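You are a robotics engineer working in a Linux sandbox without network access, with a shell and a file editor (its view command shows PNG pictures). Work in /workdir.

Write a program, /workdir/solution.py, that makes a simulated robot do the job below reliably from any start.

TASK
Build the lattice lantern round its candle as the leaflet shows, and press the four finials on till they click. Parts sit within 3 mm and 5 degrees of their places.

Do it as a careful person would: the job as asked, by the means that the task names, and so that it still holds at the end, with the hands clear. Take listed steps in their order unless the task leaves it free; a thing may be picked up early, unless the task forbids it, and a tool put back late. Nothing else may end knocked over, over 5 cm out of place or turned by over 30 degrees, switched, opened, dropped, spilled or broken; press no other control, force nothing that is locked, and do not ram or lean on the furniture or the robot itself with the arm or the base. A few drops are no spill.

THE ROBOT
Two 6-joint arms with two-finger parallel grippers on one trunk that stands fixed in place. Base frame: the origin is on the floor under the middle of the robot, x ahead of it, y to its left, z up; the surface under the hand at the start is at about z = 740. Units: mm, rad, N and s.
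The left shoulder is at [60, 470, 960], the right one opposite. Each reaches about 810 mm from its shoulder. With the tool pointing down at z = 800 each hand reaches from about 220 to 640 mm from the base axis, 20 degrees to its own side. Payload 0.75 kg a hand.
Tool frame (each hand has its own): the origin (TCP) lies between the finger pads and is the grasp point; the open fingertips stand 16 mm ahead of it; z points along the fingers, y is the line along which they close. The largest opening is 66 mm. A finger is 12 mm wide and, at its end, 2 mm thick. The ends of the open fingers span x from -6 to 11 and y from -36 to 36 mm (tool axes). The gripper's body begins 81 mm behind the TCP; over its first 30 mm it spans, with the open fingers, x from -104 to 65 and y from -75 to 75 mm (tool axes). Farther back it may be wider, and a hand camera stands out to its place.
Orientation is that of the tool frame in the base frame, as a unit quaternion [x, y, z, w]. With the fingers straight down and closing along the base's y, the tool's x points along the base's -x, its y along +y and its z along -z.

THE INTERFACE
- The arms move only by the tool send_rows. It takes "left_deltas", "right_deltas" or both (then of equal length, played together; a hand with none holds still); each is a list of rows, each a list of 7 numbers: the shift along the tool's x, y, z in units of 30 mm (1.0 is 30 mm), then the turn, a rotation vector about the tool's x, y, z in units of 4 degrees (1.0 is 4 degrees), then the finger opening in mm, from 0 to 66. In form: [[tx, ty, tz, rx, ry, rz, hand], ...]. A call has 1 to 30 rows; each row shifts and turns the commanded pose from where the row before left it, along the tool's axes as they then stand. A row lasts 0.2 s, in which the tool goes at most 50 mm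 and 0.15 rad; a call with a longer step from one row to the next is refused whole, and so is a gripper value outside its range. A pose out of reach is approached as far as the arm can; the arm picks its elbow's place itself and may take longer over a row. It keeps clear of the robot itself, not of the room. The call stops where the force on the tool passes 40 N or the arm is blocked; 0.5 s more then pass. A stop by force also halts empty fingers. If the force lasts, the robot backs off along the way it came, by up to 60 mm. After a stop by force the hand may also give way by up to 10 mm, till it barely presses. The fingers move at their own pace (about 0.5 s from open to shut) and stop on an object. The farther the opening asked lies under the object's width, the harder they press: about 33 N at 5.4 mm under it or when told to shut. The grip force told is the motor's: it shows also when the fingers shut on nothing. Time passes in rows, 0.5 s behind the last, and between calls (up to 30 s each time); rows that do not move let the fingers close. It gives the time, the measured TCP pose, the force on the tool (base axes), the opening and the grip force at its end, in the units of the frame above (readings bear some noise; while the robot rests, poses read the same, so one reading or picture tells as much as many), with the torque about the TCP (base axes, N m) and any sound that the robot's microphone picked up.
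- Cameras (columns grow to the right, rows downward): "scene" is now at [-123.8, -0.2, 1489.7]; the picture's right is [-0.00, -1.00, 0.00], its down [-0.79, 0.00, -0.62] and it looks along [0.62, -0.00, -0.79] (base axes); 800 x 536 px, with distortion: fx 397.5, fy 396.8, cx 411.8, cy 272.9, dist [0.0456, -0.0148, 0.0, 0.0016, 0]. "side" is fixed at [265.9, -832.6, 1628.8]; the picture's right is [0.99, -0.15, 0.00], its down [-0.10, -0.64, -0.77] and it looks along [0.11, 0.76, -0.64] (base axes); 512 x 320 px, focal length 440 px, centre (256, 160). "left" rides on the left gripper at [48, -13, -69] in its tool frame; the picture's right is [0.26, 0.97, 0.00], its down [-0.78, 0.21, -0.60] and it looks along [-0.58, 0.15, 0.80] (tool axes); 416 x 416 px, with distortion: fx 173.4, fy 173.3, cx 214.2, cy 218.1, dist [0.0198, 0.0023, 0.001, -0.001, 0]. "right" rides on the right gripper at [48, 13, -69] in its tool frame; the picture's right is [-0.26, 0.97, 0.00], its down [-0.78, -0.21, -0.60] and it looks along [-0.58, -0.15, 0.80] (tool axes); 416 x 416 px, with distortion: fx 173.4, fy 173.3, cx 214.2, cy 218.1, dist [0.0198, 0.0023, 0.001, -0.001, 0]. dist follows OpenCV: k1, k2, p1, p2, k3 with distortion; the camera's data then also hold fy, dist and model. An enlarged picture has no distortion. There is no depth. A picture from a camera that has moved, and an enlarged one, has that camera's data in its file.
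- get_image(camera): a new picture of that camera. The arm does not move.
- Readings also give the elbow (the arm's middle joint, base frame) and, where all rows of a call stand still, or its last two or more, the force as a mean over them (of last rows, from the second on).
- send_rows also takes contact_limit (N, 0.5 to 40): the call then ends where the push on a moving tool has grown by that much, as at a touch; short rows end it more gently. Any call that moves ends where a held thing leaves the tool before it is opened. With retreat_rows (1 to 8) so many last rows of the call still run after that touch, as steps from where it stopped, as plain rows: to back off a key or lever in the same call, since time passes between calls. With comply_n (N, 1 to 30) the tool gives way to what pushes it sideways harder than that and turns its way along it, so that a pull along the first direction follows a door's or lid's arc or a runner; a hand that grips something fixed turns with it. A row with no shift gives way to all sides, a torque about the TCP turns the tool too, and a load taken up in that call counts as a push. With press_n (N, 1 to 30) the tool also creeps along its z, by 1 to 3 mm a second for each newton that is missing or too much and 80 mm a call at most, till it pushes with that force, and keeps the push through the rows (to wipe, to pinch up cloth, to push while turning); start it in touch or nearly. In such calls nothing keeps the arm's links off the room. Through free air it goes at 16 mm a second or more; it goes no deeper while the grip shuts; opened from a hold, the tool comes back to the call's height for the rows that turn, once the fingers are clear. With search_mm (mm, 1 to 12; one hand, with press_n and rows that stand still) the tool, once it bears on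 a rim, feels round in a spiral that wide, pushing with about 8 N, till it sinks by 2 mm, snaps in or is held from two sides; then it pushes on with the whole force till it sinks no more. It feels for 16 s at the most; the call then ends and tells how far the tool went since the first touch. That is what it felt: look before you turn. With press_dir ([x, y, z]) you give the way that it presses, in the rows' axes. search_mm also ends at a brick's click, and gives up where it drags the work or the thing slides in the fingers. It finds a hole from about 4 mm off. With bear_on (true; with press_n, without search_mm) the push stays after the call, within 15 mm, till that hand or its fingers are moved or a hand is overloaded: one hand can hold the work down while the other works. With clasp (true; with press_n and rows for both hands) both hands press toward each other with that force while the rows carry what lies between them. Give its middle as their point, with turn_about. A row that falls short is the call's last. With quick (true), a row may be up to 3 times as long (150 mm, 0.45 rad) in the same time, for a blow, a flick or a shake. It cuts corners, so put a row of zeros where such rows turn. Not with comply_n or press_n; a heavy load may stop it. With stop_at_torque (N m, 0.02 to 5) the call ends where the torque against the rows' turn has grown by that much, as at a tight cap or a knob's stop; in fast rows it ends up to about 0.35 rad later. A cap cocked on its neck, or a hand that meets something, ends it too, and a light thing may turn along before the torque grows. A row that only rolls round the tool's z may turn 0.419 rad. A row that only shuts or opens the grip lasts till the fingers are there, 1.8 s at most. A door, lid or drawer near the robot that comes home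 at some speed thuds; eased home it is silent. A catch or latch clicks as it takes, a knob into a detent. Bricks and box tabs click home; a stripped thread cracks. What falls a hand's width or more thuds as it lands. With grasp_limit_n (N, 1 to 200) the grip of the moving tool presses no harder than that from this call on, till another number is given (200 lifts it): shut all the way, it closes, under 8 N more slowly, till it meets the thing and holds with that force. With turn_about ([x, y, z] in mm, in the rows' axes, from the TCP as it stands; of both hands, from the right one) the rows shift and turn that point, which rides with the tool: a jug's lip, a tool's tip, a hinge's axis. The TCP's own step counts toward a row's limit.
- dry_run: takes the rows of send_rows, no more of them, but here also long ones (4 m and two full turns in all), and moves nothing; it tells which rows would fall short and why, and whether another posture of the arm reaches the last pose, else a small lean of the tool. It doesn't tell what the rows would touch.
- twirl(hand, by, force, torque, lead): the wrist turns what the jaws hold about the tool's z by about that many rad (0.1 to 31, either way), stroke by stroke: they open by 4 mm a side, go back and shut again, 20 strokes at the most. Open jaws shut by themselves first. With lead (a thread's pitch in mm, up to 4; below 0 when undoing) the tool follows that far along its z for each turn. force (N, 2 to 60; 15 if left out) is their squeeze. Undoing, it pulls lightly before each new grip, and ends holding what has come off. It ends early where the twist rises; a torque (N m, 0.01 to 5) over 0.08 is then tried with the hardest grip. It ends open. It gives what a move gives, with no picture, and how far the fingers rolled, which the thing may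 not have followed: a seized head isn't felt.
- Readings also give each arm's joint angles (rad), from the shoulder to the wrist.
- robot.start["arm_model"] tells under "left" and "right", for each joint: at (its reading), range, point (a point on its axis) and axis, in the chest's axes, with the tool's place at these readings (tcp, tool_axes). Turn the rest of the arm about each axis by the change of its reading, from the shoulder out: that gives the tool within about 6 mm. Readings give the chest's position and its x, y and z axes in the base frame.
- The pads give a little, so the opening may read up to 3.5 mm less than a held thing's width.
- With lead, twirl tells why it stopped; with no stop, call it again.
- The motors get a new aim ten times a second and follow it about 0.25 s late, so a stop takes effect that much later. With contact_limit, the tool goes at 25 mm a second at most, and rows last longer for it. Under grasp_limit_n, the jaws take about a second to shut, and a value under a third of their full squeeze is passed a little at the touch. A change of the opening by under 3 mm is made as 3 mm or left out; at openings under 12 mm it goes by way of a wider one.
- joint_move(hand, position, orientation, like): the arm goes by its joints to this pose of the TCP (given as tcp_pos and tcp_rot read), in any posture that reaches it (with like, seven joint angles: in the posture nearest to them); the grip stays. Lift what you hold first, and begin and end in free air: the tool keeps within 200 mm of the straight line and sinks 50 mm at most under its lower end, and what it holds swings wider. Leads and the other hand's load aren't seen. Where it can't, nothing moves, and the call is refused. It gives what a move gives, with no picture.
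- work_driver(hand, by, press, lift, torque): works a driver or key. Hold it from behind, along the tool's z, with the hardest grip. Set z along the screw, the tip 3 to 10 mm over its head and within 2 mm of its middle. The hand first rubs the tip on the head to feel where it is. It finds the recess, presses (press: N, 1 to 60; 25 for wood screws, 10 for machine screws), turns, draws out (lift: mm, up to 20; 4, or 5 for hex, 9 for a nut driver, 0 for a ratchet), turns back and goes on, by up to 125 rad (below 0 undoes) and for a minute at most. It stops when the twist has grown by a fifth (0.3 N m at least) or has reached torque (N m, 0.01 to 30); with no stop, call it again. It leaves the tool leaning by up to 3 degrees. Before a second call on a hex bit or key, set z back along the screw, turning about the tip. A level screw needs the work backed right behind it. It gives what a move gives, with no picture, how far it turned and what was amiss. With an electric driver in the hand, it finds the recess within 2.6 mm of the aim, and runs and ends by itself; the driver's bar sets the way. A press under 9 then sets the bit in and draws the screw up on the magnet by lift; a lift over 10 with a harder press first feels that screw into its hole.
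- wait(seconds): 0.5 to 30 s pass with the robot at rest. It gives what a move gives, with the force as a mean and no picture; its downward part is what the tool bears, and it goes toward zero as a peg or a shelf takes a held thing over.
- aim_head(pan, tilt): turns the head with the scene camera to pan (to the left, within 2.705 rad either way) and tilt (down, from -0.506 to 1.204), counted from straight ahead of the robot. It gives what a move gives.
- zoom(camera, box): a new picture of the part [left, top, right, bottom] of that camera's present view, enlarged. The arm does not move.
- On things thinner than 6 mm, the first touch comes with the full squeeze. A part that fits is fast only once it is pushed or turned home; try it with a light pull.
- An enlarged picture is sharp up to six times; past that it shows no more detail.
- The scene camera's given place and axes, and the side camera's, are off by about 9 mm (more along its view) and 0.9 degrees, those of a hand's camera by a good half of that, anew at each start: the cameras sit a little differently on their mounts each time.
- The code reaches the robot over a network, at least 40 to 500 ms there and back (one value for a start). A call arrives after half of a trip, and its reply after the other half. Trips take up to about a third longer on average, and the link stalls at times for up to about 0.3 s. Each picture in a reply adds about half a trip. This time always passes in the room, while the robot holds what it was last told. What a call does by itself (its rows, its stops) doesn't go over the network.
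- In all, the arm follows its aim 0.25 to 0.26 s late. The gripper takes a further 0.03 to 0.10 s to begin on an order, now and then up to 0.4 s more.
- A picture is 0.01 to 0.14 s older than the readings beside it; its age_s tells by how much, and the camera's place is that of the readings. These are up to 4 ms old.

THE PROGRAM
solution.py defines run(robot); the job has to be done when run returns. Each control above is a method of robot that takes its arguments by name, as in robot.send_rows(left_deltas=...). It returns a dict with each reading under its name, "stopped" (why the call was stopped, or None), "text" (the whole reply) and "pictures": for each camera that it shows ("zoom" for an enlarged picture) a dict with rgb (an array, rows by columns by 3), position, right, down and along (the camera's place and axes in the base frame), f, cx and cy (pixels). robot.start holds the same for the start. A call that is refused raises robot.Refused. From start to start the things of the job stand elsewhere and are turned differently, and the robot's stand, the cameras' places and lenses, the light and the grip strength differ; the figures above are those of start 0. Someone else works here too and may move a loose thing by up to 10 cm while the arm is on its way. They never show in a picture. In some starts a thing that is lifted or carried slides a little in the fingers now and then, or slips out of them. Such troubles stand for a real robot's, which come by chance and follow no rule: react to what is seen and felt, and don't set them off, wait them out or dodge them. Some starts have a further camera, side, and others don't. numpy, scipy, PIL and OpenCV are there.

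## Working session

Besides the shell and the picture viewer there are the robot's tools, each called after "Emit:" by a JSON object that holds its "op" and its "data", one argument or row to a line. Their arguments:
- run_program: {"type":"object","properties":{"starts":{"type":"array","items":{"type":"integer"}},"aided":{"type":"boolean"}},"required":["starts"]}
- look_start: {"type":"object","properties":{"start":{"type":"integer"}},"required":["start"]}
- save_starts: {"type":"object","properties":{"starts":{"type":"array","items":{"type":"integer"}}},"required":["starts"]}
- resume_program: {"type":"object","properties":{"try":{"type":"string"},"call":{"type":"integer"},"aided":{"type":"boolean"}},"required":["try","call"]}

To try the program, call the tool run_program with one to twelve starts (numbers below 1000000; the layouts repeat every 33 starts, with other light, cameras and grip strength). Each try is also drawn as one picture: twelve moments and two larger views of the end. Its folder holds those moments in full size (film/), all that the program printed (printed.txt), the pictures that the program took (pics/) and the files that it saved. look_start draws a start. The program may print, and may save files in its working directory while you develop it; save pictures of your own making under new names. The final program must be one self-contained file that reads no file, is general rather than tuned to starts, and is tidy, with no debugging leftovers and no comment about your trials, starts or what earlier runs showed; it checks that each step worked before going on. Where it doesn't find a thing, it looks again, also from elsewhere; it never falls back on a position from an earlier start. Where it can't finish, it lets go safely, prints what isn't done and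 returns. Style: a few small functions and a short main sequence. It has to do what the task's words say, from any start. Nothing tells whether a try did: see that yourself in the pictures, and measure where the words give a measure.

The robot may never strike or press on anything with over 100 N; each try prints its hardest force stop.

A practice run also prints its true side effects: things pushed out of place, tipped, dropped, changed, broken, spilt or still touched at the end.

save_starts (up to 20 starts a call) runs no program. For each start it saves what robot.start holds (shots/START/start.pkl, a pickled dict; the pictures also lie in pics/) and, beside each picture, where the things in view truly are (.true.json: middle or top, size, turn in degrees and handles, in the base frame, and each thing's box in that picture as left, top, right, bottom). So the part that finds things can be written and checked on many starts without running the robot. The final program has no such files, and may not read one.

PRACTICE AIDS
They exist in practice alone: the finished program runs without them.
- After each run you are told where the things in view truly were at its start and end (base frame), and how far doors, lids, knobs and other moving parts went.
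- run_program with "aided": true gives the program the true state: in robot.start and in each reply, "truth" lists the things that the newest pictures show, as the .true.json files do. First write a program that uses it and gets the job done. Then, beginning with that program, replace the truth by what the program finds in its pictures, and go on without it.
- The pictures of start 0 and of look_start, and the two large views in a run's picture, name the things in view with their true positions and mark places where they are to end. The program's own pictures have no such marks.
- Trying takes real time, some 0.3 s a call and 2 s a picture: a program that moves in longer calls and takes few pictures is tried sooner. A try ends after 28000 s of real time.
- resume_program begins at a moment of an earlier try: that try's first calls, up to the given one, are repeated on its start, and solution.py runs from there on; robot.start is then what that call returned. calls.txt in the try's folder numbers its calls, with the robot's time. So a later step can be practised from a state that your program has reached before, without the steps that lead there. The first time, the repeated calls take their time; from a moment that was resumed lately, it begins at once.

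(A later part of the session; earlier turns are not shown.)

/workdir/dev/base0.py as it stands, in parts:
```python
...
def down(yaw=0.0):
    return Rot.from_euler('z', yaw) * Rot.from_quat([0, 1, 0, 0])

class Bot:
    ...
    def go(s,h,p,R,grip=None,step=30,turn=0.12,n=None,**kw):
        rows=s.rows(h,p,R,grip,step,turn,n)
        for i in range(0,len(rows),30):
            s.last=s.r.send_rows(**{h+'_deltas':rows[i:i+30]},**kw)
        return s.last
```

View /workdir/runs/003_start0/pics/005_zoom.png

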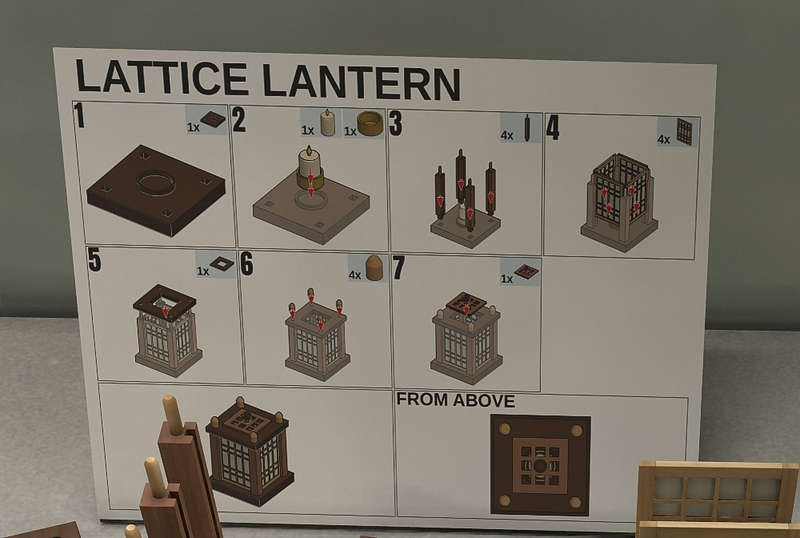

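View /tmp/a.png

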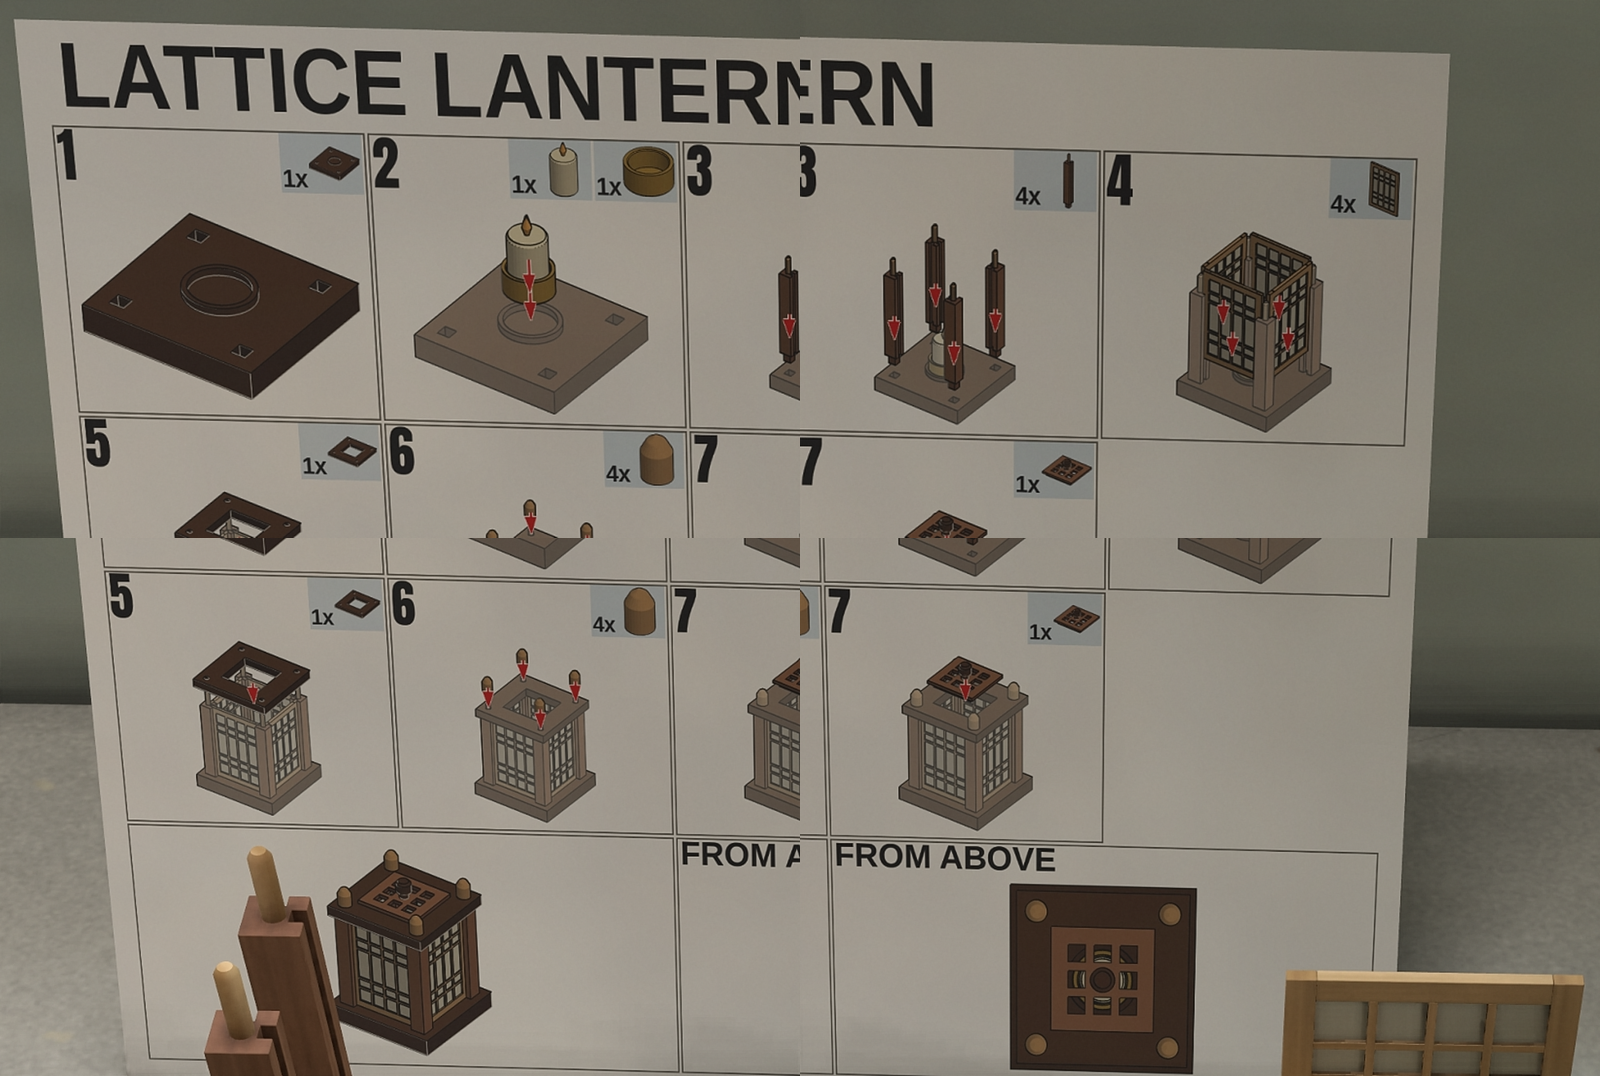

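View /tmp/b.png

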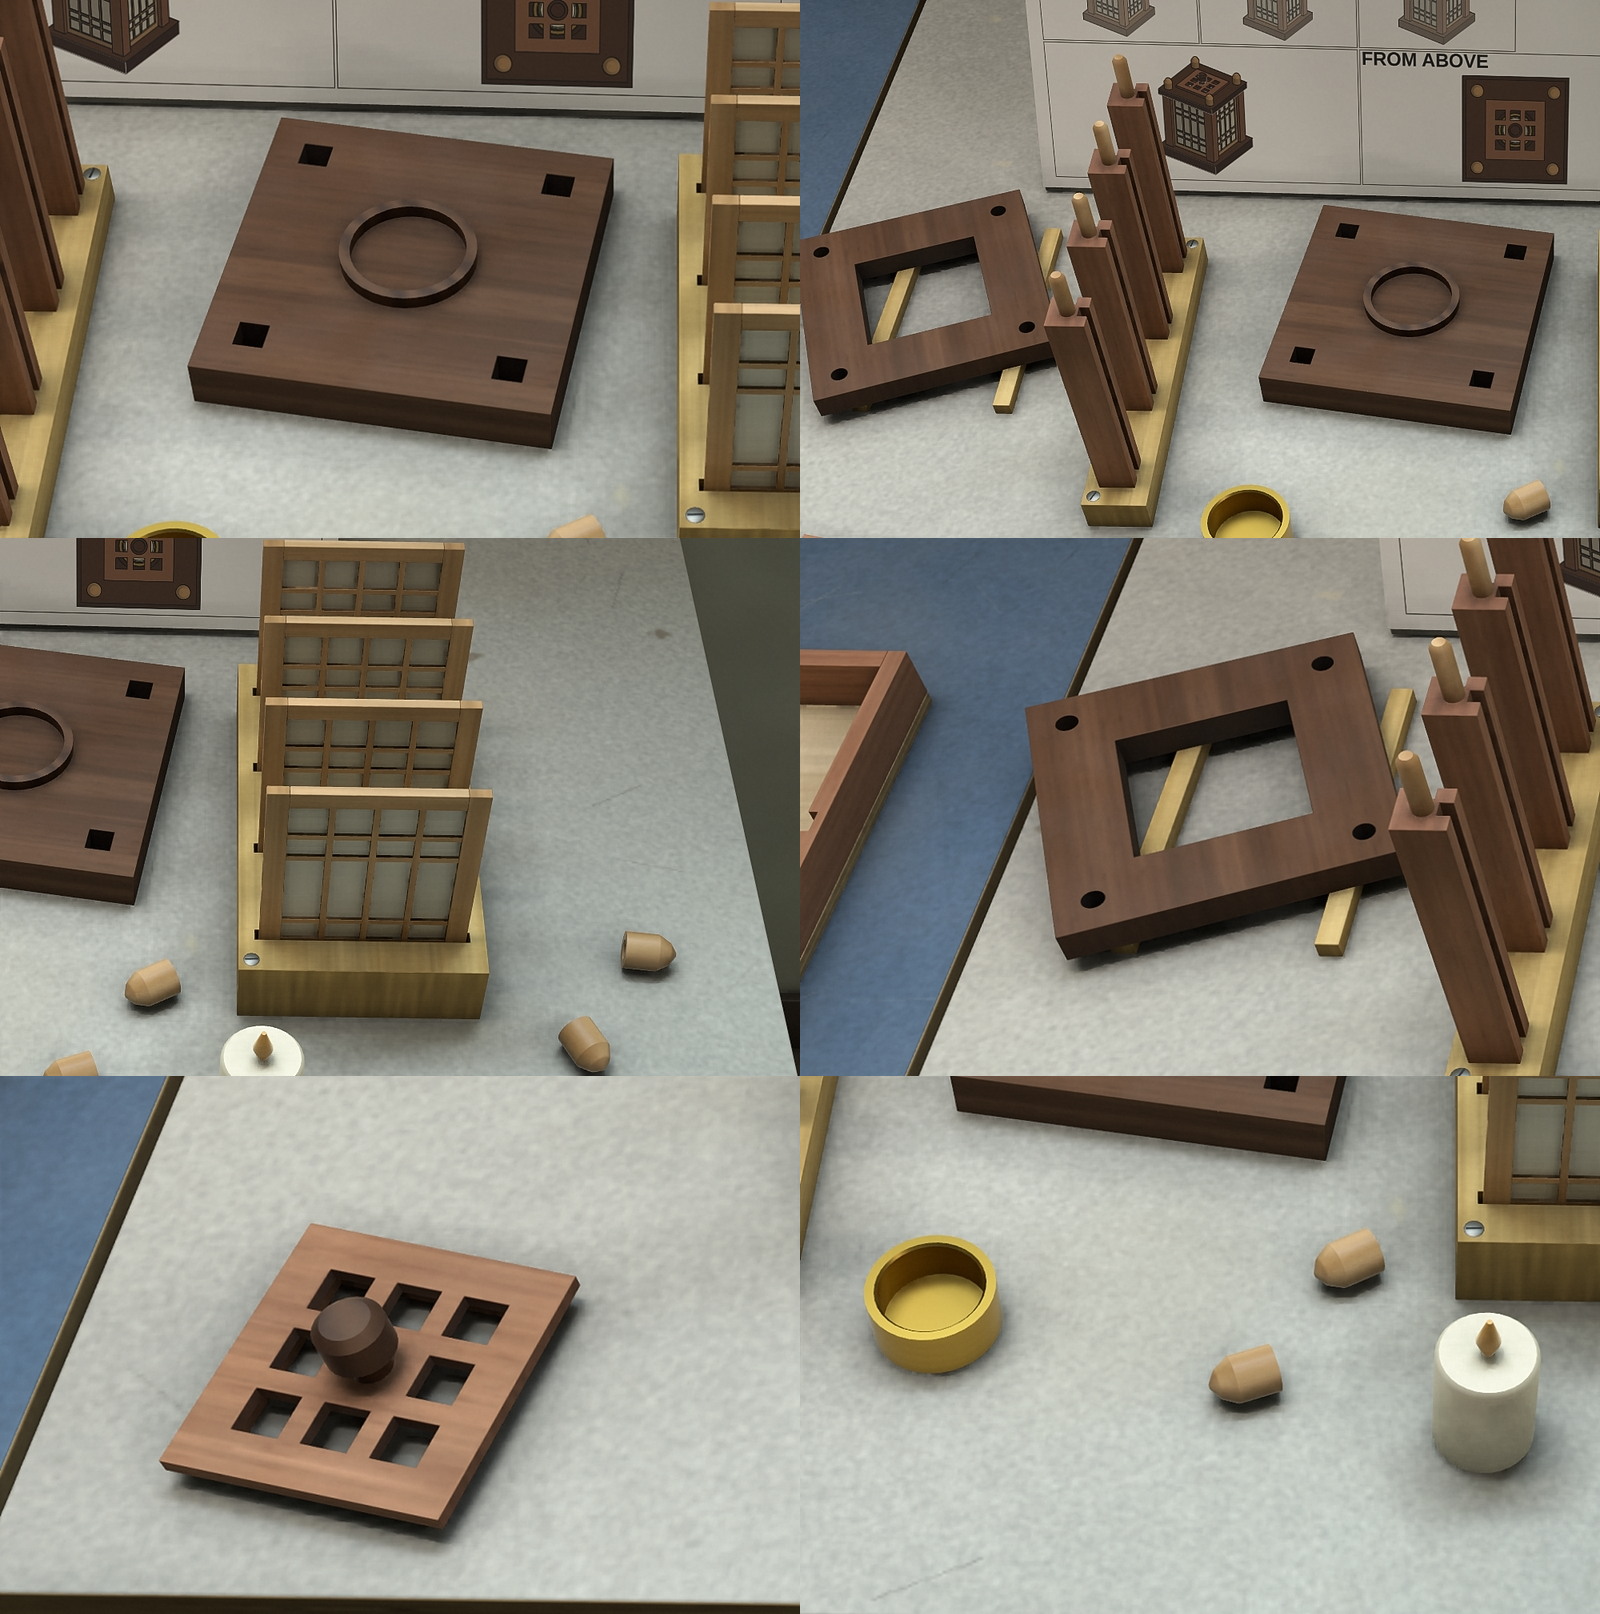

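```bash
cd /workdir; cat dev/base0.py > solution.py; cat >> solution.py <<'E'
def run(robot):
    b=Bot(robot); log=[]
    def rec(tag,r,h):
        p=np.array(r[h+'_tcp_pos']); R=Rot.from_quat(r[h+'_tcp_rot'])
        c=b.cmd[h]
        print(tag, 't',r['t'],'cmd',np.round(c[0],1),'err',np.round(p-c[0],1),np.round(np.degrees((R*c[1].inv()).as_rotvec()),1),'F',r[h+'_force'],r[h+'_joint angles'],r['stopped'])
    b.go('left',[300,520,1050],down())
    h='right'
    P=np.array([500,0,960.])
    rec('go',b.go(h,P,down()),h)
    for i in range(3): rec('wait',robot.wait(seconds=1.0),h)
    rec('wait5',robot.wait(seconds=5.0),h)
    rec('zero',b.go(h,P,down()),h)
    for ax in range(3):
        for d in [1]*6+[-1]*10:
            P=P.copy(); P[ax]+=d
            rec(f'ax{ax} {d}',b.go(h,P,down()),h)
    print(robot.dry_run(right_deltas=[[0,0,0.1,0,0,0,66]])['text'])
    print(robot.dry_run(right_deltas=[[-20,0,0,0,0,0,66]]))
    r=robot.get_image(camera='right'); print({k:(v.shape if k=='rgb' else v) for k,v in r['pictures']['right'].items()}, r.keys())
    for box in ([0,0,416,416],[104,104,312,312],[150,150,290,220]):
        r=robot.zoom(camera='right',box=box); print(r['text'], {k:(v.shape if k=='rgb' else v) for k,v in r['pictures']['zoom'].items()})
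    rec('go',b.go(h,[560,80,880],down(),grip=20),h)
    r=robot.get_image(camera='right')
    r=robot.zoom(camera='right',box=[104,104,312,312])
    rec('go',b.go(h,[560,80,880],down(),grip=0),h)
    r=robot.zoom(camera='right',box=[104,104,312,312])
    r=robot.get_image(camera='scene')
    r=robot.zoom(camera='scene',box=[280,100,480,280])
    r=robot.get_image(camera='side')
    r=robot.zoom(camera='side',box=[220,60,400,200])
E
```

```text
(no output)
```

Emit:
{"op": "run_program", "data": {
  "starts": [0]
}}

```text
start 0: the program ran to its end; ended at 55 s after 70 calls; force stops 0; side effects: none; picture: runs/004_start0/film.png
truly, at the start (base frame, mm): lantern base middle [576.0, 92.0, 754.0], turned -99.0 degrees; brass candle socket middle [409.0, 171.0, 751.0], turned 29.0 degrees; battery candle middle [364.0, -32.0, 774.0], turned 42.0 degrees; grooved post middle [441.0, 245.0, 830.0], turned -90.0 degrees; grooved post middle [497.0, 245.0, 830.0], turned -90.0 degrees; grooved post middle [553.0, 245.0, 830.0], turned -90.0 degrees; grooved post middle [609.0, 245.0, 830.0], turned -90.0 degrees; lattice pane middle [444.0, -80.0, 810.0], turned -90.0 degrees; lattice pane middle [498.0, -80.0, 810.0], turned -90.0 degrees; lattice pane middle [552.0, -80.0, 810.0], turned -90.0 degrees; lattice pane middle [606.0, -80.0, 810.0], turned -90.0 degrees; crown frame middle [580.0, 390.0, 755.0], turned -158.0 degrees; lattice grille middle [353.0, 380.0, 757.0], turned -102.0 degrees; finial middle [458.0, -222.0, 749.0], turned -135.0 degrees; finial middle [380.0, 56.0, 749.0], turned 72.0 degrees; finial middle [433.0, 20.0, 749.0], turned 81.0 degrees
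truly, at the end (base frame, mm): lantern base middle [576.0, 92.0, 754.0], turned -99.0 degrees; brass candle socket middle [409.0, 171.0, 751.0], turned 29.0 degrees; battery candle middle [364.0, -32.0, 774.0], turned 42.0 degrees; grooved post middle [441.0, 245.0, 830.0], turned -90.0 degrees; grooved post middle [497.0, 245.0, 830.0], turned -90.0 degrees; grooved post middle [553.0, 245.0, 830.0], turned -90.0 degrees; grooved post middle [609.0, 245.0, 830.0], turned -90.0 degrees; lattice pane middle [444.0, -80.0, 810.0], turned -90.0 degrees; lattice pane middle [498.0, -80.0, 810.0], turned -90.0 degrees; lattice pane middle [552.0, -80.0, 810.0], turned -90.0 degrees; lattice pane middle [606.0, -80.0, 810.0], turned -90.0 degrees; crown frame middle [580.0, 390.0, 755.0], turned -158.0 degrees; lattice grille middle [353.0, 380.0, 757.0], turned -102.0 degrees; finial middle [458.0, -222.0, 749.0], turned -135.0 degrees; finial middle [380.0, 56.0, 749.0], turned 72.0 degrees; finial middle [433.0, 20.0, 749.0], turned 81.0 degrees
.1] [-1.1  0.9  0.1] F [4.4, 5.8, 1.5] [0.97, 0.789, 0.0, 0.539, 0.002, 1.84, 0.967] None
ax2 -1 t 50.4 cmd [496.  -4. 958.] err [-130.5  -18.9   43.1] [-1.1  0.9  0.1] F [3.9, 4.9, 1.5] [0.97, 0.791, 0.0, 0.539, 0.002, 1.836, 0.967] None
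ax2 -1 t 51.2 cmd [496.  -4. 957.] err [-130.4  -19.    44.1] [-1.1  0.8  0.1] F [3.2, 5.6, 0.5] [0.97, 0.789, 0.0, 0.541, 0.002, 1.836, 0.967] None
ax2 -1 t 52.0 cmd [496.  -4. 956.] err [-130.4  -18.6   45. ] [-1.   0.8  0.1] F [0.0, 0.2, -1.1] [0.97, 0.792, 0.0, 0.534, 0.002, 1.84, 0.967] None
every row is in reach
{'stopped': None, 'text': 'right hand would fall short: row 1 (row 1: the arm is stretched; short by 581.0 mm and 0.0 rad; no clear posture reaches the last pose from here)', 'right hand would fall short': 'row 1 (row 1: the arm is stretched; short by 581.0 mm and 0.0 rad; no clear posture reaches the last pose from here)', 'pictures': {}}
{'position': array([ 319.1,   -8.4, 1070.6]), 'right': array([ 0.2518,  0.9675, -0.0215]), 'down': array([ 0.7855, -0.1913,  0.5886]), 'along': array([ 0.5653, -0.165 , -0.8082]), 'f': 173.4, 'cx': 214.2, 'cy': 218.1, 'fy': 173.3, 'dist': array([ 0.0198,  0.0023,  0.001 , -0.001 ,  0.    ]), 'model': 'radial', 'age_s': 0.113, 'rgb': (416, 416, 3)} dict_keys(['stopped', 'text', 'taken', 'pictures'])
1.03 times; it has an f, cx and cy of its own {'position': array([ 319.1,   -8.4, 1070.6]), 'right': array([ 0.2518,  0.9675, -0.0214]), 'down': array([ 0.7855, -0.1913,  0.5886]), 'along': array([ 0.5653, -0.165 , -0.8082]), 'f': 178.7, 'cx': 213.0, 'cy': 218.0, 'age_s': 0.103, 'rgb': (416, 416, 3)}
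2.01 times; it has an f, cx and cy of its own {'position': array([ 319.1,   -8.4, 1070.6]), 'right': array([ 0.2518,  0.9675, -0.0214]), 'down': array([ 0.7854, -0.1913,  0.5886]), 'along': array([ 0.5653, -0.165 , -0.8082]), 'f': 349.2, 'cx': 219.7, 'cy': 228.1, 'age_s': 0.107, 'rgb': (416, 416, 3)}
2.98 times; it has an f, cx and cy of its own {'position': array([ 319.1,   -8.4, 1070.6]), 'right': array([ 0.2518,  0.9675, -0.0214]), 'down': array([ 0.7854, -0.1914,  0.5886]), 'along': array([ 0.5653, -0.1649, -0.8082]), 'f': 516.8, 'cx': 190.6, 'cy': 306.4, 'age_s': 0.13, 'rgb': (416, 416, 3)}
go t 53.2 cmd [560.  80. 880.] err [-186.5  -92.1  114.4] [-0.8  0.6  0.2] F [-1.1, -2.7, -0.5] [0.97, 0.937, 0.0, 0.279, 0.002, 1.943, 0.967] None
go t 54.3 cmd [560.  80. 880.] err [-184.5  -90.   107.6] [-0.8  0.5  0.2] F [2.9, 2.1, -0.6] [0.97, 0.953, 0.0, 0.272, 0.0, 1.934, 0.965] None
```

```bash
cd /workdir; R=$(ls -d runs/* | tail -1); cut -c1-330 $R/printed.txt; ls $R/pics | grep png
```

```text
go t 3.7 cmd [500.   0. 960.] err [-127.3  -18.7   56.2] [0.  0.  0.2] F [-0.3, -0.2, 0.1] [0.965, 0.925, 0.0, 0.223, 0.002, 1.993, 0.962] None
wait t 5.3 cmd [500.   0. 960.] err [-127.8  -18.9   55. ] [-0.2  0.1  0.2] F [0.5, -0.5, 0.8] [0.965, 0.925, 0.0, 0.227, 0.002, 1.993, 0.962] None
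wait t 6.8 cmd [500.   0. 960.] err [-127.8  -18.9   54.7] [-0.2  0.2  0.2] F [0.8, 0.2, 0.4] [0.965, 0.925, 0.0, 0.229, 0.002, 1.993, 0.962] None
wait t 8.4 cmd [500.   0. 960.] err [-127.6  -19.1   54.5] [-0.3  0.2  0.2] F [-0.6, 0.6, 2.2] [0.965, 0.927, 0.0, 0.229, 0.002, 1.993, 0.962] None
wait5 t 13.9 cmd [500.   0. 960.] err [-126.6  -17.5   39.9] [-1.4  1.   0.1] F [1.0, 3.0, -0.4] [0.965, 0.939, 0.0, 0.255, 0.002, 1.977, 0.962] None
zero t 14.7 cmd [500.   0. 960.] err [-126.6  -17.5   40. ] [-1.4  1.   0.1] F [1.0, 2.3, 0.0] [0.965, 0.939, 0.0, 0.255, 0.002, 1.977, 0.962] None
ax0 1 t 15.5 cmd [501.   0. 960.] err [-127.6  -17.6   40.1] [-1.3  1.   0.1] F [1.6, 2.6, -0.6] [0.965, 0.939, 0.0, 0.255, 0.002, 1.977, 0.962] None
ax0 1 t 16.2 cmd [502.   0. 960.] err [-129.3  -19.    49.8] [-0.7  0.5  0.1] F [-1.6, -2.6, -0.4] [0.963, 0.918, 0.0, 0.262, 0.002, 1.977, 0.962] None
ax0 1 t 17.0 cmd [503.   0. 960.] err [-130.4  -19.    51.6] [-0.5  0.5  0.1] F [-1.7, -1.8, -0.3] [0.963, 0.918, 0.0, 0.255, 0.002, 1.981, 0.962] None
ax0 1 t 17.8 cmd [504.   0. 960.] err [-130.1  -17.2   45.3] [-0.6  0.5  0.1] F [-0.4, 1.0, -0.8] [0.963, 0.93, 0.0, 0.253, 0.002, 1.972, 0.962] None
ax0 1 t 18.5 cmd [505.   0. 960.] err [-132.4  -19.    49.9] [-0.6  0.5  0.1] F [-1.3, -0.9, 1.0] [0.963, 0.923, 0.0, 0.25, 0.002, 1.983, 0.962] None
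ax0 1 t 19.3 cmd [506.   0. 960.] err [-133.3  -18.7   50.5] [-0.5  0.5  0.1] F [-1.7, -1.5, 0.1] [0.963, 0.925, 0.0, 0.246, 0.002, 1.983, 0.962] None
ax0 -1 t 20.0 cmd [505.   0. 960.] err [-132.2  -18.7   50.5] [-0.5  0.5  0.1] F [-1.5, -0.7, 0.4] [0.963, 0.925, 0.0, 0.244, 0.002, 1.984, 0.962] None
ax0 -1 t 20.9 cmd [504.   0. 960.] err [-130.6  -18.2   53. ] [-0.1  0.1  0.1] F [-1.1, -1.0, 1.0] [0.963, 0.922, 0.0, 0.244, 0.002, 1.979, 0.962] None
ax0 -1 t 21.7 cmd [503.   0. 960.] err [-129.1  -18.    42.4] [-1.1  0.8  0.1] F [1.8, 1.4, -1.6] [0.963, 0.951, 0.0, 0.222, 0.002, 1.993, 0.962] None
ax0 -1 t 22.5 cmd [502.   0. 960.] err [-127.8  -17.5   38.5] [-1.4  1.   0.1] F [0.8, 2.0, -0.9] [0.963, 0.953, 0.0, 0.232, 0.002, 1.988, 0.962] None
ax0 -1 t 23.2 cmd [501.   0. 960.] err [-126.9  -17.6   38.1] [-1.4  1.1  0.1] F [1.3, 3.0, -1.0] [0.963, 0.953, 0.0, 0.234, 0.002, 1.986, 0.962] None
ax0 -1 t 24.0 cmd [500.   0. 960.] err [-125.8  -17.3   42. ] [-1.   0.8  0.1] F [1.8, 2.4, -0.8] [0.963, 0.946, 0.0, 0.234, 0.002, 1.984, 0.962] None
ax0 -1 t 24.8 cmd [499.   0. 960.] err [-125.   -17.4   41.9] [-1.   0.8  0.1] F [1.3, 1.8, 0.1] [0.963, 0.935, 0.0, 0.253, 0.002, 1.976, 0.962] None
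ax0 -1 t 25.5 cmd [498.   0. 960.] err [-124.6  -18.2   40.2] [-1.4  1.   0.1] F [1.4, 2.4, -0.4] [0.963, 0.934, 0.0, 0.265, 0.002, 1.974, 0.962] None
ax0 -1 t 26.3 cmd [497.   0. 960.] err [-125.5  -19.1   43.8] [-0.9  0.7  0. ] F [0.8, 0.6, -0.8] [0.965, 0.873, 0.0, 0.372, 0.002, 1.918, 0.965] None
ax0 -1 t 27.1 cmd [496.   0. 960.] err [-125.6  -19.4   43.3] [-1.3  1.   0. ] F [-1.1, -1.5, -1.3] [0.967, 0.878, 0.0, 0.361, 0.002, 1.929, 0.967] None
ax1 1 t 27.8 cmd [496.   1. 960.] err [-126.   -20.4   43.4] [-1.3  1.   0. ] F [-1.3, -1.6, -0.9] [0.967, 0.874, 0.0, 0.368, 0.002, 1.927, 0.967] None
ax1 1 t 28.6 cmd [496.   2. 960.] err [-126.   -20.6   43.2] [-1.3  1.   0. ] F [-0.7, -1.6, -0.7] [0.969, 0.894, 0.0, 0.333, 0.002, 1.944, 0.969] None
ax1 1 t 29.3 cmd [496.   3. 960.] err [-125.5  -20.3   53.2] [-0.2  0.2  0. ] F [-1.5, -2.2, 0.6] [0.969, 0.904, 0.0, 0.276, 0.002, 1.969, 0.969] None
ax1 1 t 30.1 cmd [496.   4. 960.] err [-126.2  -21.1   51.9] [-0.5  0.5  0. ] F [-1.0, -1.8, 0.1] [0.97, 0.916, 0.0, 0.258, 0.002, 1.979, 0.969] None
ax1 1 t 30.8 cmd [496.   5. 960.] err [-127.   -21.2   49.7] [-0.7  0.5  0.1] F [-0.6, -2.2, -1.4] [0.972, 0.923, 0.0, 0.251, 0.002, 1.983, 0.972] None
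ax1 1 t 31.6 cmd [496.   6. 960.] err [-126.9  -22.    51.1] [-0.5  0.3  0.1] F [-1.1, -2.6, -0.6] [0.972, 0.923, 0.0, 0.244, 0.002, 1.984, 0.972] None
ax1 -1 t 32.4 cmd [496.   5. 960.] err [-126.7  -20.7   37. ] [-1.9  1.3  0. ] F [1.7, 2.8, -0.3] [0.972, 0.949, 0.0, 0.244, 0.002, 1.988, 0.972] None
ax1 -1 t 33.2 cmd [496.   4. 960.] err [-127.2  -19.9   44.2] [-0.7  0.6  0. ] F [2.6, 3.3, -0.5] [0.972, 0.874, 0.0, 0.367, 0.002, 1.916, 0.972] None
ax1 -1 t 33.9 cmd [496.   3. 960.] err [-128.7  -21.3   40. ] [-1.4  1.1  0. ] F [-0.9, -0.5, -1.4] [0.972, 0.857, 0.0, 0.415, 0.002, 1.901, 0.972] None
ax1 -1 t 34.7 cmd [496.   2. 960.] err [-128.9  -20.7   40.1] [-1.4  1.   0. ] F [1.2, 1.3, -1.1] [0.972, 0.848, 0.0, 0.433, 0.002, 1.892, 0.972] None
ax1 -1 t 35.5 cmd [496.   1. 960.] err [-129.4  -20.1   40.1] [-1.4  1.   0. ] F [2.6, 2.9, 0.8] [0.972, 0.843, 0.0, 0.443, 0.002, 1.887, 0.972] None
ax1 -1 t 36.2 cmd [496.   0. 960.] err [-129.7  -19.7   38.4] [-1.4  1.1  0. ] F [3.9, 4.5, 2.0] [0.972, 0.833, 0.0, 0.468, 0.002, 1.873, 0.972] None
ax1 -1 t 37.2 cmd [496.  -1. 960.] err [-129.9  -19.2   38.6] [-1.4  1.   0. ] F [4.0, 6.9, 1.1] [0.972, 0.822, 0.0, 0.487, 0.002, 1.864, 0.972] None
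ax1 -1 t 38.0 cmd [496.  -2. 960.] err [-130.3  -18.7   38.3] [-1.4  1.   0.1] F [3.9, 6.4, 0.6] [0.972, 0.815, 0.0, 0.503, 0.002, 1.855, 0.97] None
ax1 -1 t 38.8 cmd [496.  -3. 960.] err [-130.6  -18.3   38.9] [-1.4  1.   0.1] F [4.0, 7.4, 1.3] [0.972, 0.81, 0.0, 0.51, 0.002, 1.854, 0.97] None
ax1 -1 t 39.6 cmd [496.  -4. 960.] err [-131.4  -18.8   39.1] [-1.4  1.   0.2] F [4.8, 6.7, 1.7] [0.972, 0.792, 0.0, 0.541, 0.002, 1.838, 0.969] None
ax2 1 t 40.5 cmd [496.  -4. 961.] err [-131.6  -19.2   38.4] [-1.5  1.1  0.2] F [-0.2, 0.8, -1.4] [0.972, 0.796, 0.0, 0.532, 0.002, 1.847, 0.969] None
ax2 1 t 41.2 cmd [496.  -4. 962.] err [-131.9  -19.7   37.8] [-1.6  1.1  0.2] F [-0.1, 0.3, -1.4] [0.972, 0.796, 0.0, 0.531, 0.002, 1.85, 0.969] None
ax2 1 t 42.1 cmd [496.  -4. 963.] err [-131.7  -19.2   41.2] [-1.4  0.9  0.2] F [-0.3, 0.7, -0.8] [0.972, 0.801, 0.0, 0.508, 0.002, 1.864, 0.969] None
ax2 1 t 42.9 cmd [496.  -4. 964.] err [-131.4  -19.2   40.4] [-1.3  0.9  0.2] F [-0.4, 0.1, -1.0] [0.972, 0.803, 0.0, 0.503, 0.002, 1.866, 0.969] None
ax2 1 t 43.6 cmd [496.  -4. 965.] err [-131.   -19.    42.4] [-1.1  0.9  0.2] F [-1.4, -1.8, -1.3] [0.972, 0.808, 0.0, 0.482, 0.002, 1.878, 0.967] None
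ax2 1 t 44.4 cmd [496.  -4. 966.] err [-130.9  -19.2   42.7] [-1.1  0.9  0.2] F [-2.4, -2.5, -2.2] [0.97, 0.81, 0.0, 0.475, 0.002, 1.883, 0.967] None
ax2 -1 t 45.1 cmd [496.  -4. 965.] err [-131.   -19.3   43.7] [-1.   0.9  0.2] F [0.6, 0.8, 0.0] [0.97, 0.806, 0.0, 0.483, 0.002, 1.878, 0.967] None
ax2 -1 t 45.9 cmd [496.  -4. 964.] err [-130.6  -18.8   44.6] [-0.9  0.7  0.2] F [2.6, 4.8, 0.9] [0.97, 0.803, 0.0, 0.49, 0.002, 1.869, 0.967] None
ax2 -1 t 46.6 cmd [496.  -4. 963.] err [-130.6  -18.8   44.5] [-0.9  0.7  0.2] F [1.9, 4.4, 1.6] [0.97, 0.799, 0.0, 0.499, 0.002, 1.864, 0.967] None
ax2 -1 t 47.4 cmd [496.  -4. 962.] err [-130.6  -18.9   45.5] [-0.9  0.7  0.2] F [2.9, 4.7, 2.2] [0.97, 0.799, 0.0, 0.499, 0.002, 1.864, 0.967] None
ax2 -1 t 48.2 cmd [496.  -4. 961.] err [-130.7  -19.1   43. ] [-1.1  0.9  0.2] F [4.3, 4.2, 1.8] [0.97, 0.794, 0.0, 0.52, 0.002, 1.852, 0.967] None
ax2 -1 t 48.9 cmd [496.  -4. 960.] err [-130.7  -19.4   42.2] [-1.1  0.9  0.2] F [3.7, 5.6, 1.3] [0.97, 0.792, 0.0, 0.532, 0.002, 1.845, 0.967] None
ax2 -1 t 49.7 cmd [496.  -4. 959.] err [-130.8  -19.3   42.1] [-1.1  0.9  0.1] F [4.4, 5.8, 1.5] [0.97, 0.789, 0.0, 0.539, 0.002, 1.84, 0.967] None
ax2 -1 t 50.4 cmd [496.  -4. 958.] err [-130.5  -18.9   43.1] [-1.1  0.9  0.1] F [3.9, 4.9, 1.5] [0.97, 0.791, 0.0, 0.539, 0.002, 1.836, 0.967] None
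ax2 -1 t 51.2 cmd [496.  -4. 957.] err [-130.4  -19.    44.1] [-1.1  0.8  0.1] F [3.2, 5.6, 0.5] [0.97, 0.789, 0.0, 0.541, 0.002, 1.836, 0.967] None
ax2 -1 t 52.0 cmd [496.  -4. 956.] err [-130.4  -18.6   45. ] [-1.   0.8  0.1] F [0.0, 0.2, -1.1] [0.97, 0.792, 0.0, 0.534, 0.002, 1.84, 0.967] None
every row is in reach
{'stopped': None, 'text': 'right hand would fall short: row 1 (row 1: the arm is stretched; short by 581.0 mm and 0.0 rad; no clear posture reaches the last pose from here)', 'right hand would fall short': 'row 1 (row 1: the arm is stretched; short by 581.0 mm and 0.0 rad; no clear posture reaches the last pose from here)', 'pic
{'position': array([ 319.1,   -8.4, 1070.6]), 'right': array([ 0.2518,  0.9675, -0.0215]), 'down': array([ 0.7855, -0.1913,  0.5886]), 'along': array([ 0.5653, -0.165 , -0.8082]), 'f': 173.4, 'cx': 214.2, 'cy': 218.1, 'fy': 173.3, 'dist': array([ 0.0198,  0.0023,  0.001 , -0.001 ,  0.    ]), 'model': 'radial', 'age_s': 0.113, 'r
1.03 times; it has an f, cx and cy of its own {'position': array([ 319.1,   -8.4, 1070.6]), 'right': array([ 0.2518,  0.9675, -0.0214]), 'down': array([ 0.7855, -0.1913,  0.5886]), 'along': array([ 0.5653, -0.165 , -0.8082]), 'f': 178.7, 'cx': 213.0, 'cy': 218.0, 'age_s': 0.103, 'rgb': (416, 416, 3)}
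2.01 times; it has an f, cx and cy of its own {'position': array([ 319.1,   -8.4, 1070.6]), 'right': array([ 0.2518,  0.9675, -0.0214]), 'down': array([ 0.7854, -0.1913,  0.5886]), 'along': array([ 0.5653, -0.165 , -0.8082]), 'f': 349.2, 'cx': 219.7, 'cy': 228.1, 'age_s': 0.107, 'rgb': (416, 416, 3)}
2.98 times; it has an f, cx and cy of its own {'position': array([ 319.1,   -8.4, 1070.6]), 'right': array([ 0.2518,  0.9675, -0.0214]), 'down': array([ 0.7854, -0.1914,  0.5886]), 'along': array([ 0.5653, -0.1649, -0.8082]), 'f': 516.8, 'cx': 190.6, 'cy': 306.4, 'age_s': 0.13, 'rgb': (416, 416, 3)}
go t 53.2 cmd [560.  80. 880.] err [-186.5  -92.1  114.4] [-0.8  0.6  0.2] F [-1.1, -2.7, -0.5] [0.97, 0.937, 0.0, 0.279, 0.002, 1.943, 0.967] None
go t 54.3 cmd [560.  80. 880.] err [-184.5  -90.   107.6] [-0.8  0.5  0.2] F [2.9, 2.1, -0.6] [0.97, 0.953, 0.0, 0.272, 0.0, 1.934, 0.965] None
000_left.png
000_right.png
000_scene.png
000_side.png
067_right.png
068_zoom.png
069_zoom.png
070_zoom.png
072_right.png
073_zoom.png
075_zoom.png
076_scene.png
077_zoom.png
078_side.png
079_zoom.png
```

```bash
cd /workdir; python3 - <<'E'
import pickle,numpy as np
from scipy.spatial.transform import Rotation as Rot
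np.set_printoptions(precision=3,suppress=True,linewidth=200)
for i in (0,1,12):
  s=pickle.load(open(f'shots/{i}/start.pkl','rb'))
  for h in ('left','right'):
    m=s['arm_model'][h]; P=np.array(m['point']);A=np.array(m['axis']);q=-np.array(m['at'])
    # zero pose
    R=np.eye(3);t=np.zeros(3);pts=[];ax=[]
    for j in range(7):
        pts.append(R@P[j]+t);ax.append(R@A[j])
        if j==2: continue
        Rj=Rot.from_rotvec(A[j]/np.linalg.norm(A[j])*q[j]).as_matrix()
        t=t+R@(P[j]-Rj@P[j]);R=R@Rj
    print(i,h,np.round(np.array(pts),1).tolist(),np.round(np.array(ax),2).tolist(),R@m['tcp']+t,np.round((R@np.array(m['tool_axes']).T).T,3).tolist())
E
cat dev/base0.py > solution.py; cat >> solution.py <<'E'
def run(robot):
    b=Bot(robot); log=[]
    def rec(tag,r,h):
        c=b.cmd[h]
        log.append((tag,r['t'],c[0].copy(),c[1].as_quat(),r[h+'_tcp_pos'],r[h+'_tcp_rot'],r[h+'_force'],r[h+'_joint angles'],r['stopped']))
    h='right'
    for P in (np.array([380,-100,940.]),np.array([440,-50,930.])):
        rec('go',b.go(h,P,down()),h)
        for i in range(2): rec('wait',robot.wait(seconds=1.0),h)
        rec('wait5',robot.wait(seconds=5.0),h)
        rec('zero',b.go(h,P,down()),h)
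        for ax in range(3):
            for d in [2]*5+[-2]*10+[2]*5:
                P=P.copy(); P[ax]+=d
                rec(f'ax{ax} {d}',b.go(h,P,down()),h)
    pickle.dump(log,open('log.pkl','wb'))
    rec('go',b.go(h,[400,-50,930],down(),grip=20),h)
    r=robot.get_image(camera='right')
    r=robot.zoom(camera='right',box=[104,104,312,312])
    rec('go',b.go(h,[400,-50,930],down(),grip=0),h)
    r=robot.zoom(camera='right',box=[104,104,312,312])
    r=robot.zoom(camera='scene',box=[350,120,550,300])
    r=robot.zoom(camera='side',box=[180,80,360,220])
E
```

```text
0 left [[60.0, 470.0, -48.0], [60.0, 470.0, 0.0], [60.0, 470.0, 0.0], [119.5, 470.0, 299.9], [119.5, 470.0, 500.0], [119.6, 470.0, 599.9], [119.5, 470.0, 704.7]] [[0.0, 0.0, -1.0], [0.0, 1.0, 0.0], [0.0, 0.0, 0.0], [0.0, 1.0, 0.0], [-0.0, -0.0, -1.0], [0.0, 1.0, -0.0], [-0.0, -0.0, -1.0]] [119.403 470.003 799.682] [[1.0, -0.001, 0.001], [0.001, 1.0, -0.0], [-0.001, 0.0, 1.0]]
0 right [[60.0, -470.0, -48.1], [60.0, -470.0, -0.0], [60.0, -470.0, 0.0], [119.6, -470.0, 300.0], [119.5, -470.0, 500.0], [119.6, -470.0, 600.0], [119.6, -470.0, 704.9]] [[0.0, 0.0, 1.0], [-0.0, 1.0, 0.0], [0.0, 0.0, 0.0], [-0.0, 1.0, 0.0], [-0.0, -0.0, 1.0], [-0.0, 1.0, 0.0], [0.0, 0.0, 1.0]] [ 119.532 -470.052  799.787] [[1.0, 0.001, 0.001], [-0.001, 1.0, -0.0], [-0.001, 0.0, 1.0]]
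1 left [[60.0, 470.0, -48.0], [60.0, 470.0, 0.0], [60.0, 470.0, 0.0], [119.5, 470.0, 300.0], [119.5, 470.0, 500.1], [119.5, 470.0, 600.0], [119.4, 470.0, 704.9]] [[0.0, 0.0, -1.0], [-0.0, 1.0, 0.0], [0.0, 0.0, 0.0], [-0.0, 1.0, 0.0], [-0.0, 0.0, -1.0], [-0.0, 1.0, -0.0], [-0.0, -0.0, -1.0]] [119.444 470.075 799.787] [[1.0, -0.001, 0.001], [0.001, 1.0, 0.0], [-0.001, 0.0, 1.0]]
1 right [[60.0, -470.0, -48.1], [60.0, -470.0, 0.0], [60.0, -470.0, 0.0], [119.6, -470.0, 300.0], [119.5, -470.0, 499.9], [119.5, -470.0, 600.0], [119.5, -470.0, 704.7]] [[0.0, 0.0, 1.0], [-0.0, 1.0, 0.0], [0.0, 0.0, 0.0], [-0.0, 1.0, 0.0], [-0.0, -0.0, 1.0], [-0.0, 1.0, 0.0], [-0.0, -0.0, 1.0]] [ 119.441 -470.07   799.709] [[1.0, 0.001, 0.001], [-0.001, 1.0, 0.0], [-0.001, -0.0, 1.0]]
12 left [[60.0, 470.0, -48.0], [60.0, 470.0, 0.0], [60.0, 470.0, 0.0], [119.6, 470.0, 300.0], [119.5, 470.0, 499.9], [119.5, 470.0, 599.9], [119.5, 470.1, 704.7]] [[0.0, 0.0, -1.0], [-0.0, 1.0, 0.0], [0.0, 0.0, 0.0], [-0.0, 1.0, -0.0], [-0.0, 0.0, -1.0], [-0.0, 1.0, -0.0], [-0.0, 0.0, -1.0]] [119.424 470.    799.694] [[1.0, -0.001, 0.001], [0.0, 1.0, -0.0], [-0.001, -0.0, 1.0]]
12 right [[60.0, -470.0, -48.1], [60.0, -470.0, 0.0], [60.0, -470.0, 0.0], [119.5, -470.1, 300.1], [119.6, -470.0, 500.1], [119.6, -470.0, 600.1], [119.7, -470.0, 704.8]] [[0.0, 0.0, 1.0], [0.0, 1.0, 0.0], [0.0, 0.0, 0.0], [0.0, 1.0, -0.0], [-0.0, 0.0, 1.0], [0.0, 1.0, 0.0], [-0.0, -0.0, 1.0]] [ 119.545 -470.026  799.882] [[1.0, 0.001, 0.001], [-0.001, 1.0, 0.0], [-0.001, -0.0, 1.0]]
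```

Emit:
{"op": "run_program", "data": {
  "starts": [0]
}}

```text
start 0: the program ran to its end; ended at 116 s after 137 calls; force stops 0; side effects: none; picture: runs/005_start0/film.png
truly, at the start (base frame, mm): lantern base middle [576.0, 92.0, 754.0], turned -99.0 degrees; brass candle socket middle [409.0, 171.0, 751.0], turned 29.0 degrees; battery candle middle [364.0, -32.0, 774.0], turned 42.0 degrees; grooved post middle [441.0, 245.0, 830.0], turned -90.0 degrees; grooved post middle [497.0, 245.0, 830.0], turned -90.0 degrees; grooved post middle [553.0, 245.0, 830.0], turned -90.0 degrees; grooved post middle [609.0, 245.0, 830.0], turned -90.0 degrees; lattice pane middle [444.0, -80.0, 810.0], turned -90.0 degrees; lattice pane middle [498.0, -80.0, 810.0], turned -90.0 degrees; lattice pane middle [552.0, -80.0, 810.0], turned -90.0 degrees; lattice pane middle [606.0, -80.0, 810.0], turned -90.0 degrees; crown frame middle [580.0, 390.0, 755.0], turned -158.0 degrees; lattice grille middle [353.0, 380.0, 757.0], turned -102.0 degrees; finial middle [458.0, -222.0, 749.0], turned -135.0 degrees; finial middle [380.0, 56.0, 749.0], turned 72.0 degrees; finial middle [433.0, 20.0, 749.0], turned 81.0 degrees
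truly, at the end (base frame, mm): lantern base middle [576.0, 92.0, 754.0], turned -99.0 degrees; brass candle socket middle [409.0, 171.0, 751.0], turned 29.0 degrees; battery candle middle [364.0, -32.0, 774.0], turned 42.0 degrees; grooved post middle [441.0, 245.0, 830.0], turned -90.0 degrees; grooved post middle [497.0, 245.0, 830.0], turned -90.0 degrees; grooved post middle [553.0, 245.0, 830.0], turned -90.0 degrees; grooved post middle [609.0, 245.0, 830.0], turned -90.0 degrees; lattice pane middle [444.0, -80.0, 810.0], turned -90.0 degrees; lattice pane middle [498.0, -80.0, 810.0], turned -90.0 degrees; lattice pane middle [552.0, -80.0, 810.0], turned -90.0 degrees; lattice pane middle [606.0, -80.0, 810.0], turned -90.0 degrees; crown frame middle [580.0, 390.0, 755.0], turned -158.0 degrees; lattice grille middle [353.0, 380.0, 757.0], turned -102.0 degrees; finial middle [458.0, -222.0, 749.0], turned -135.0 degrees; finial middle [380.0, 56.0, 749.0], turned 72.0 degrees; finial middle [433.0, 20.0, 749.0], turned 81.0 degrees
```

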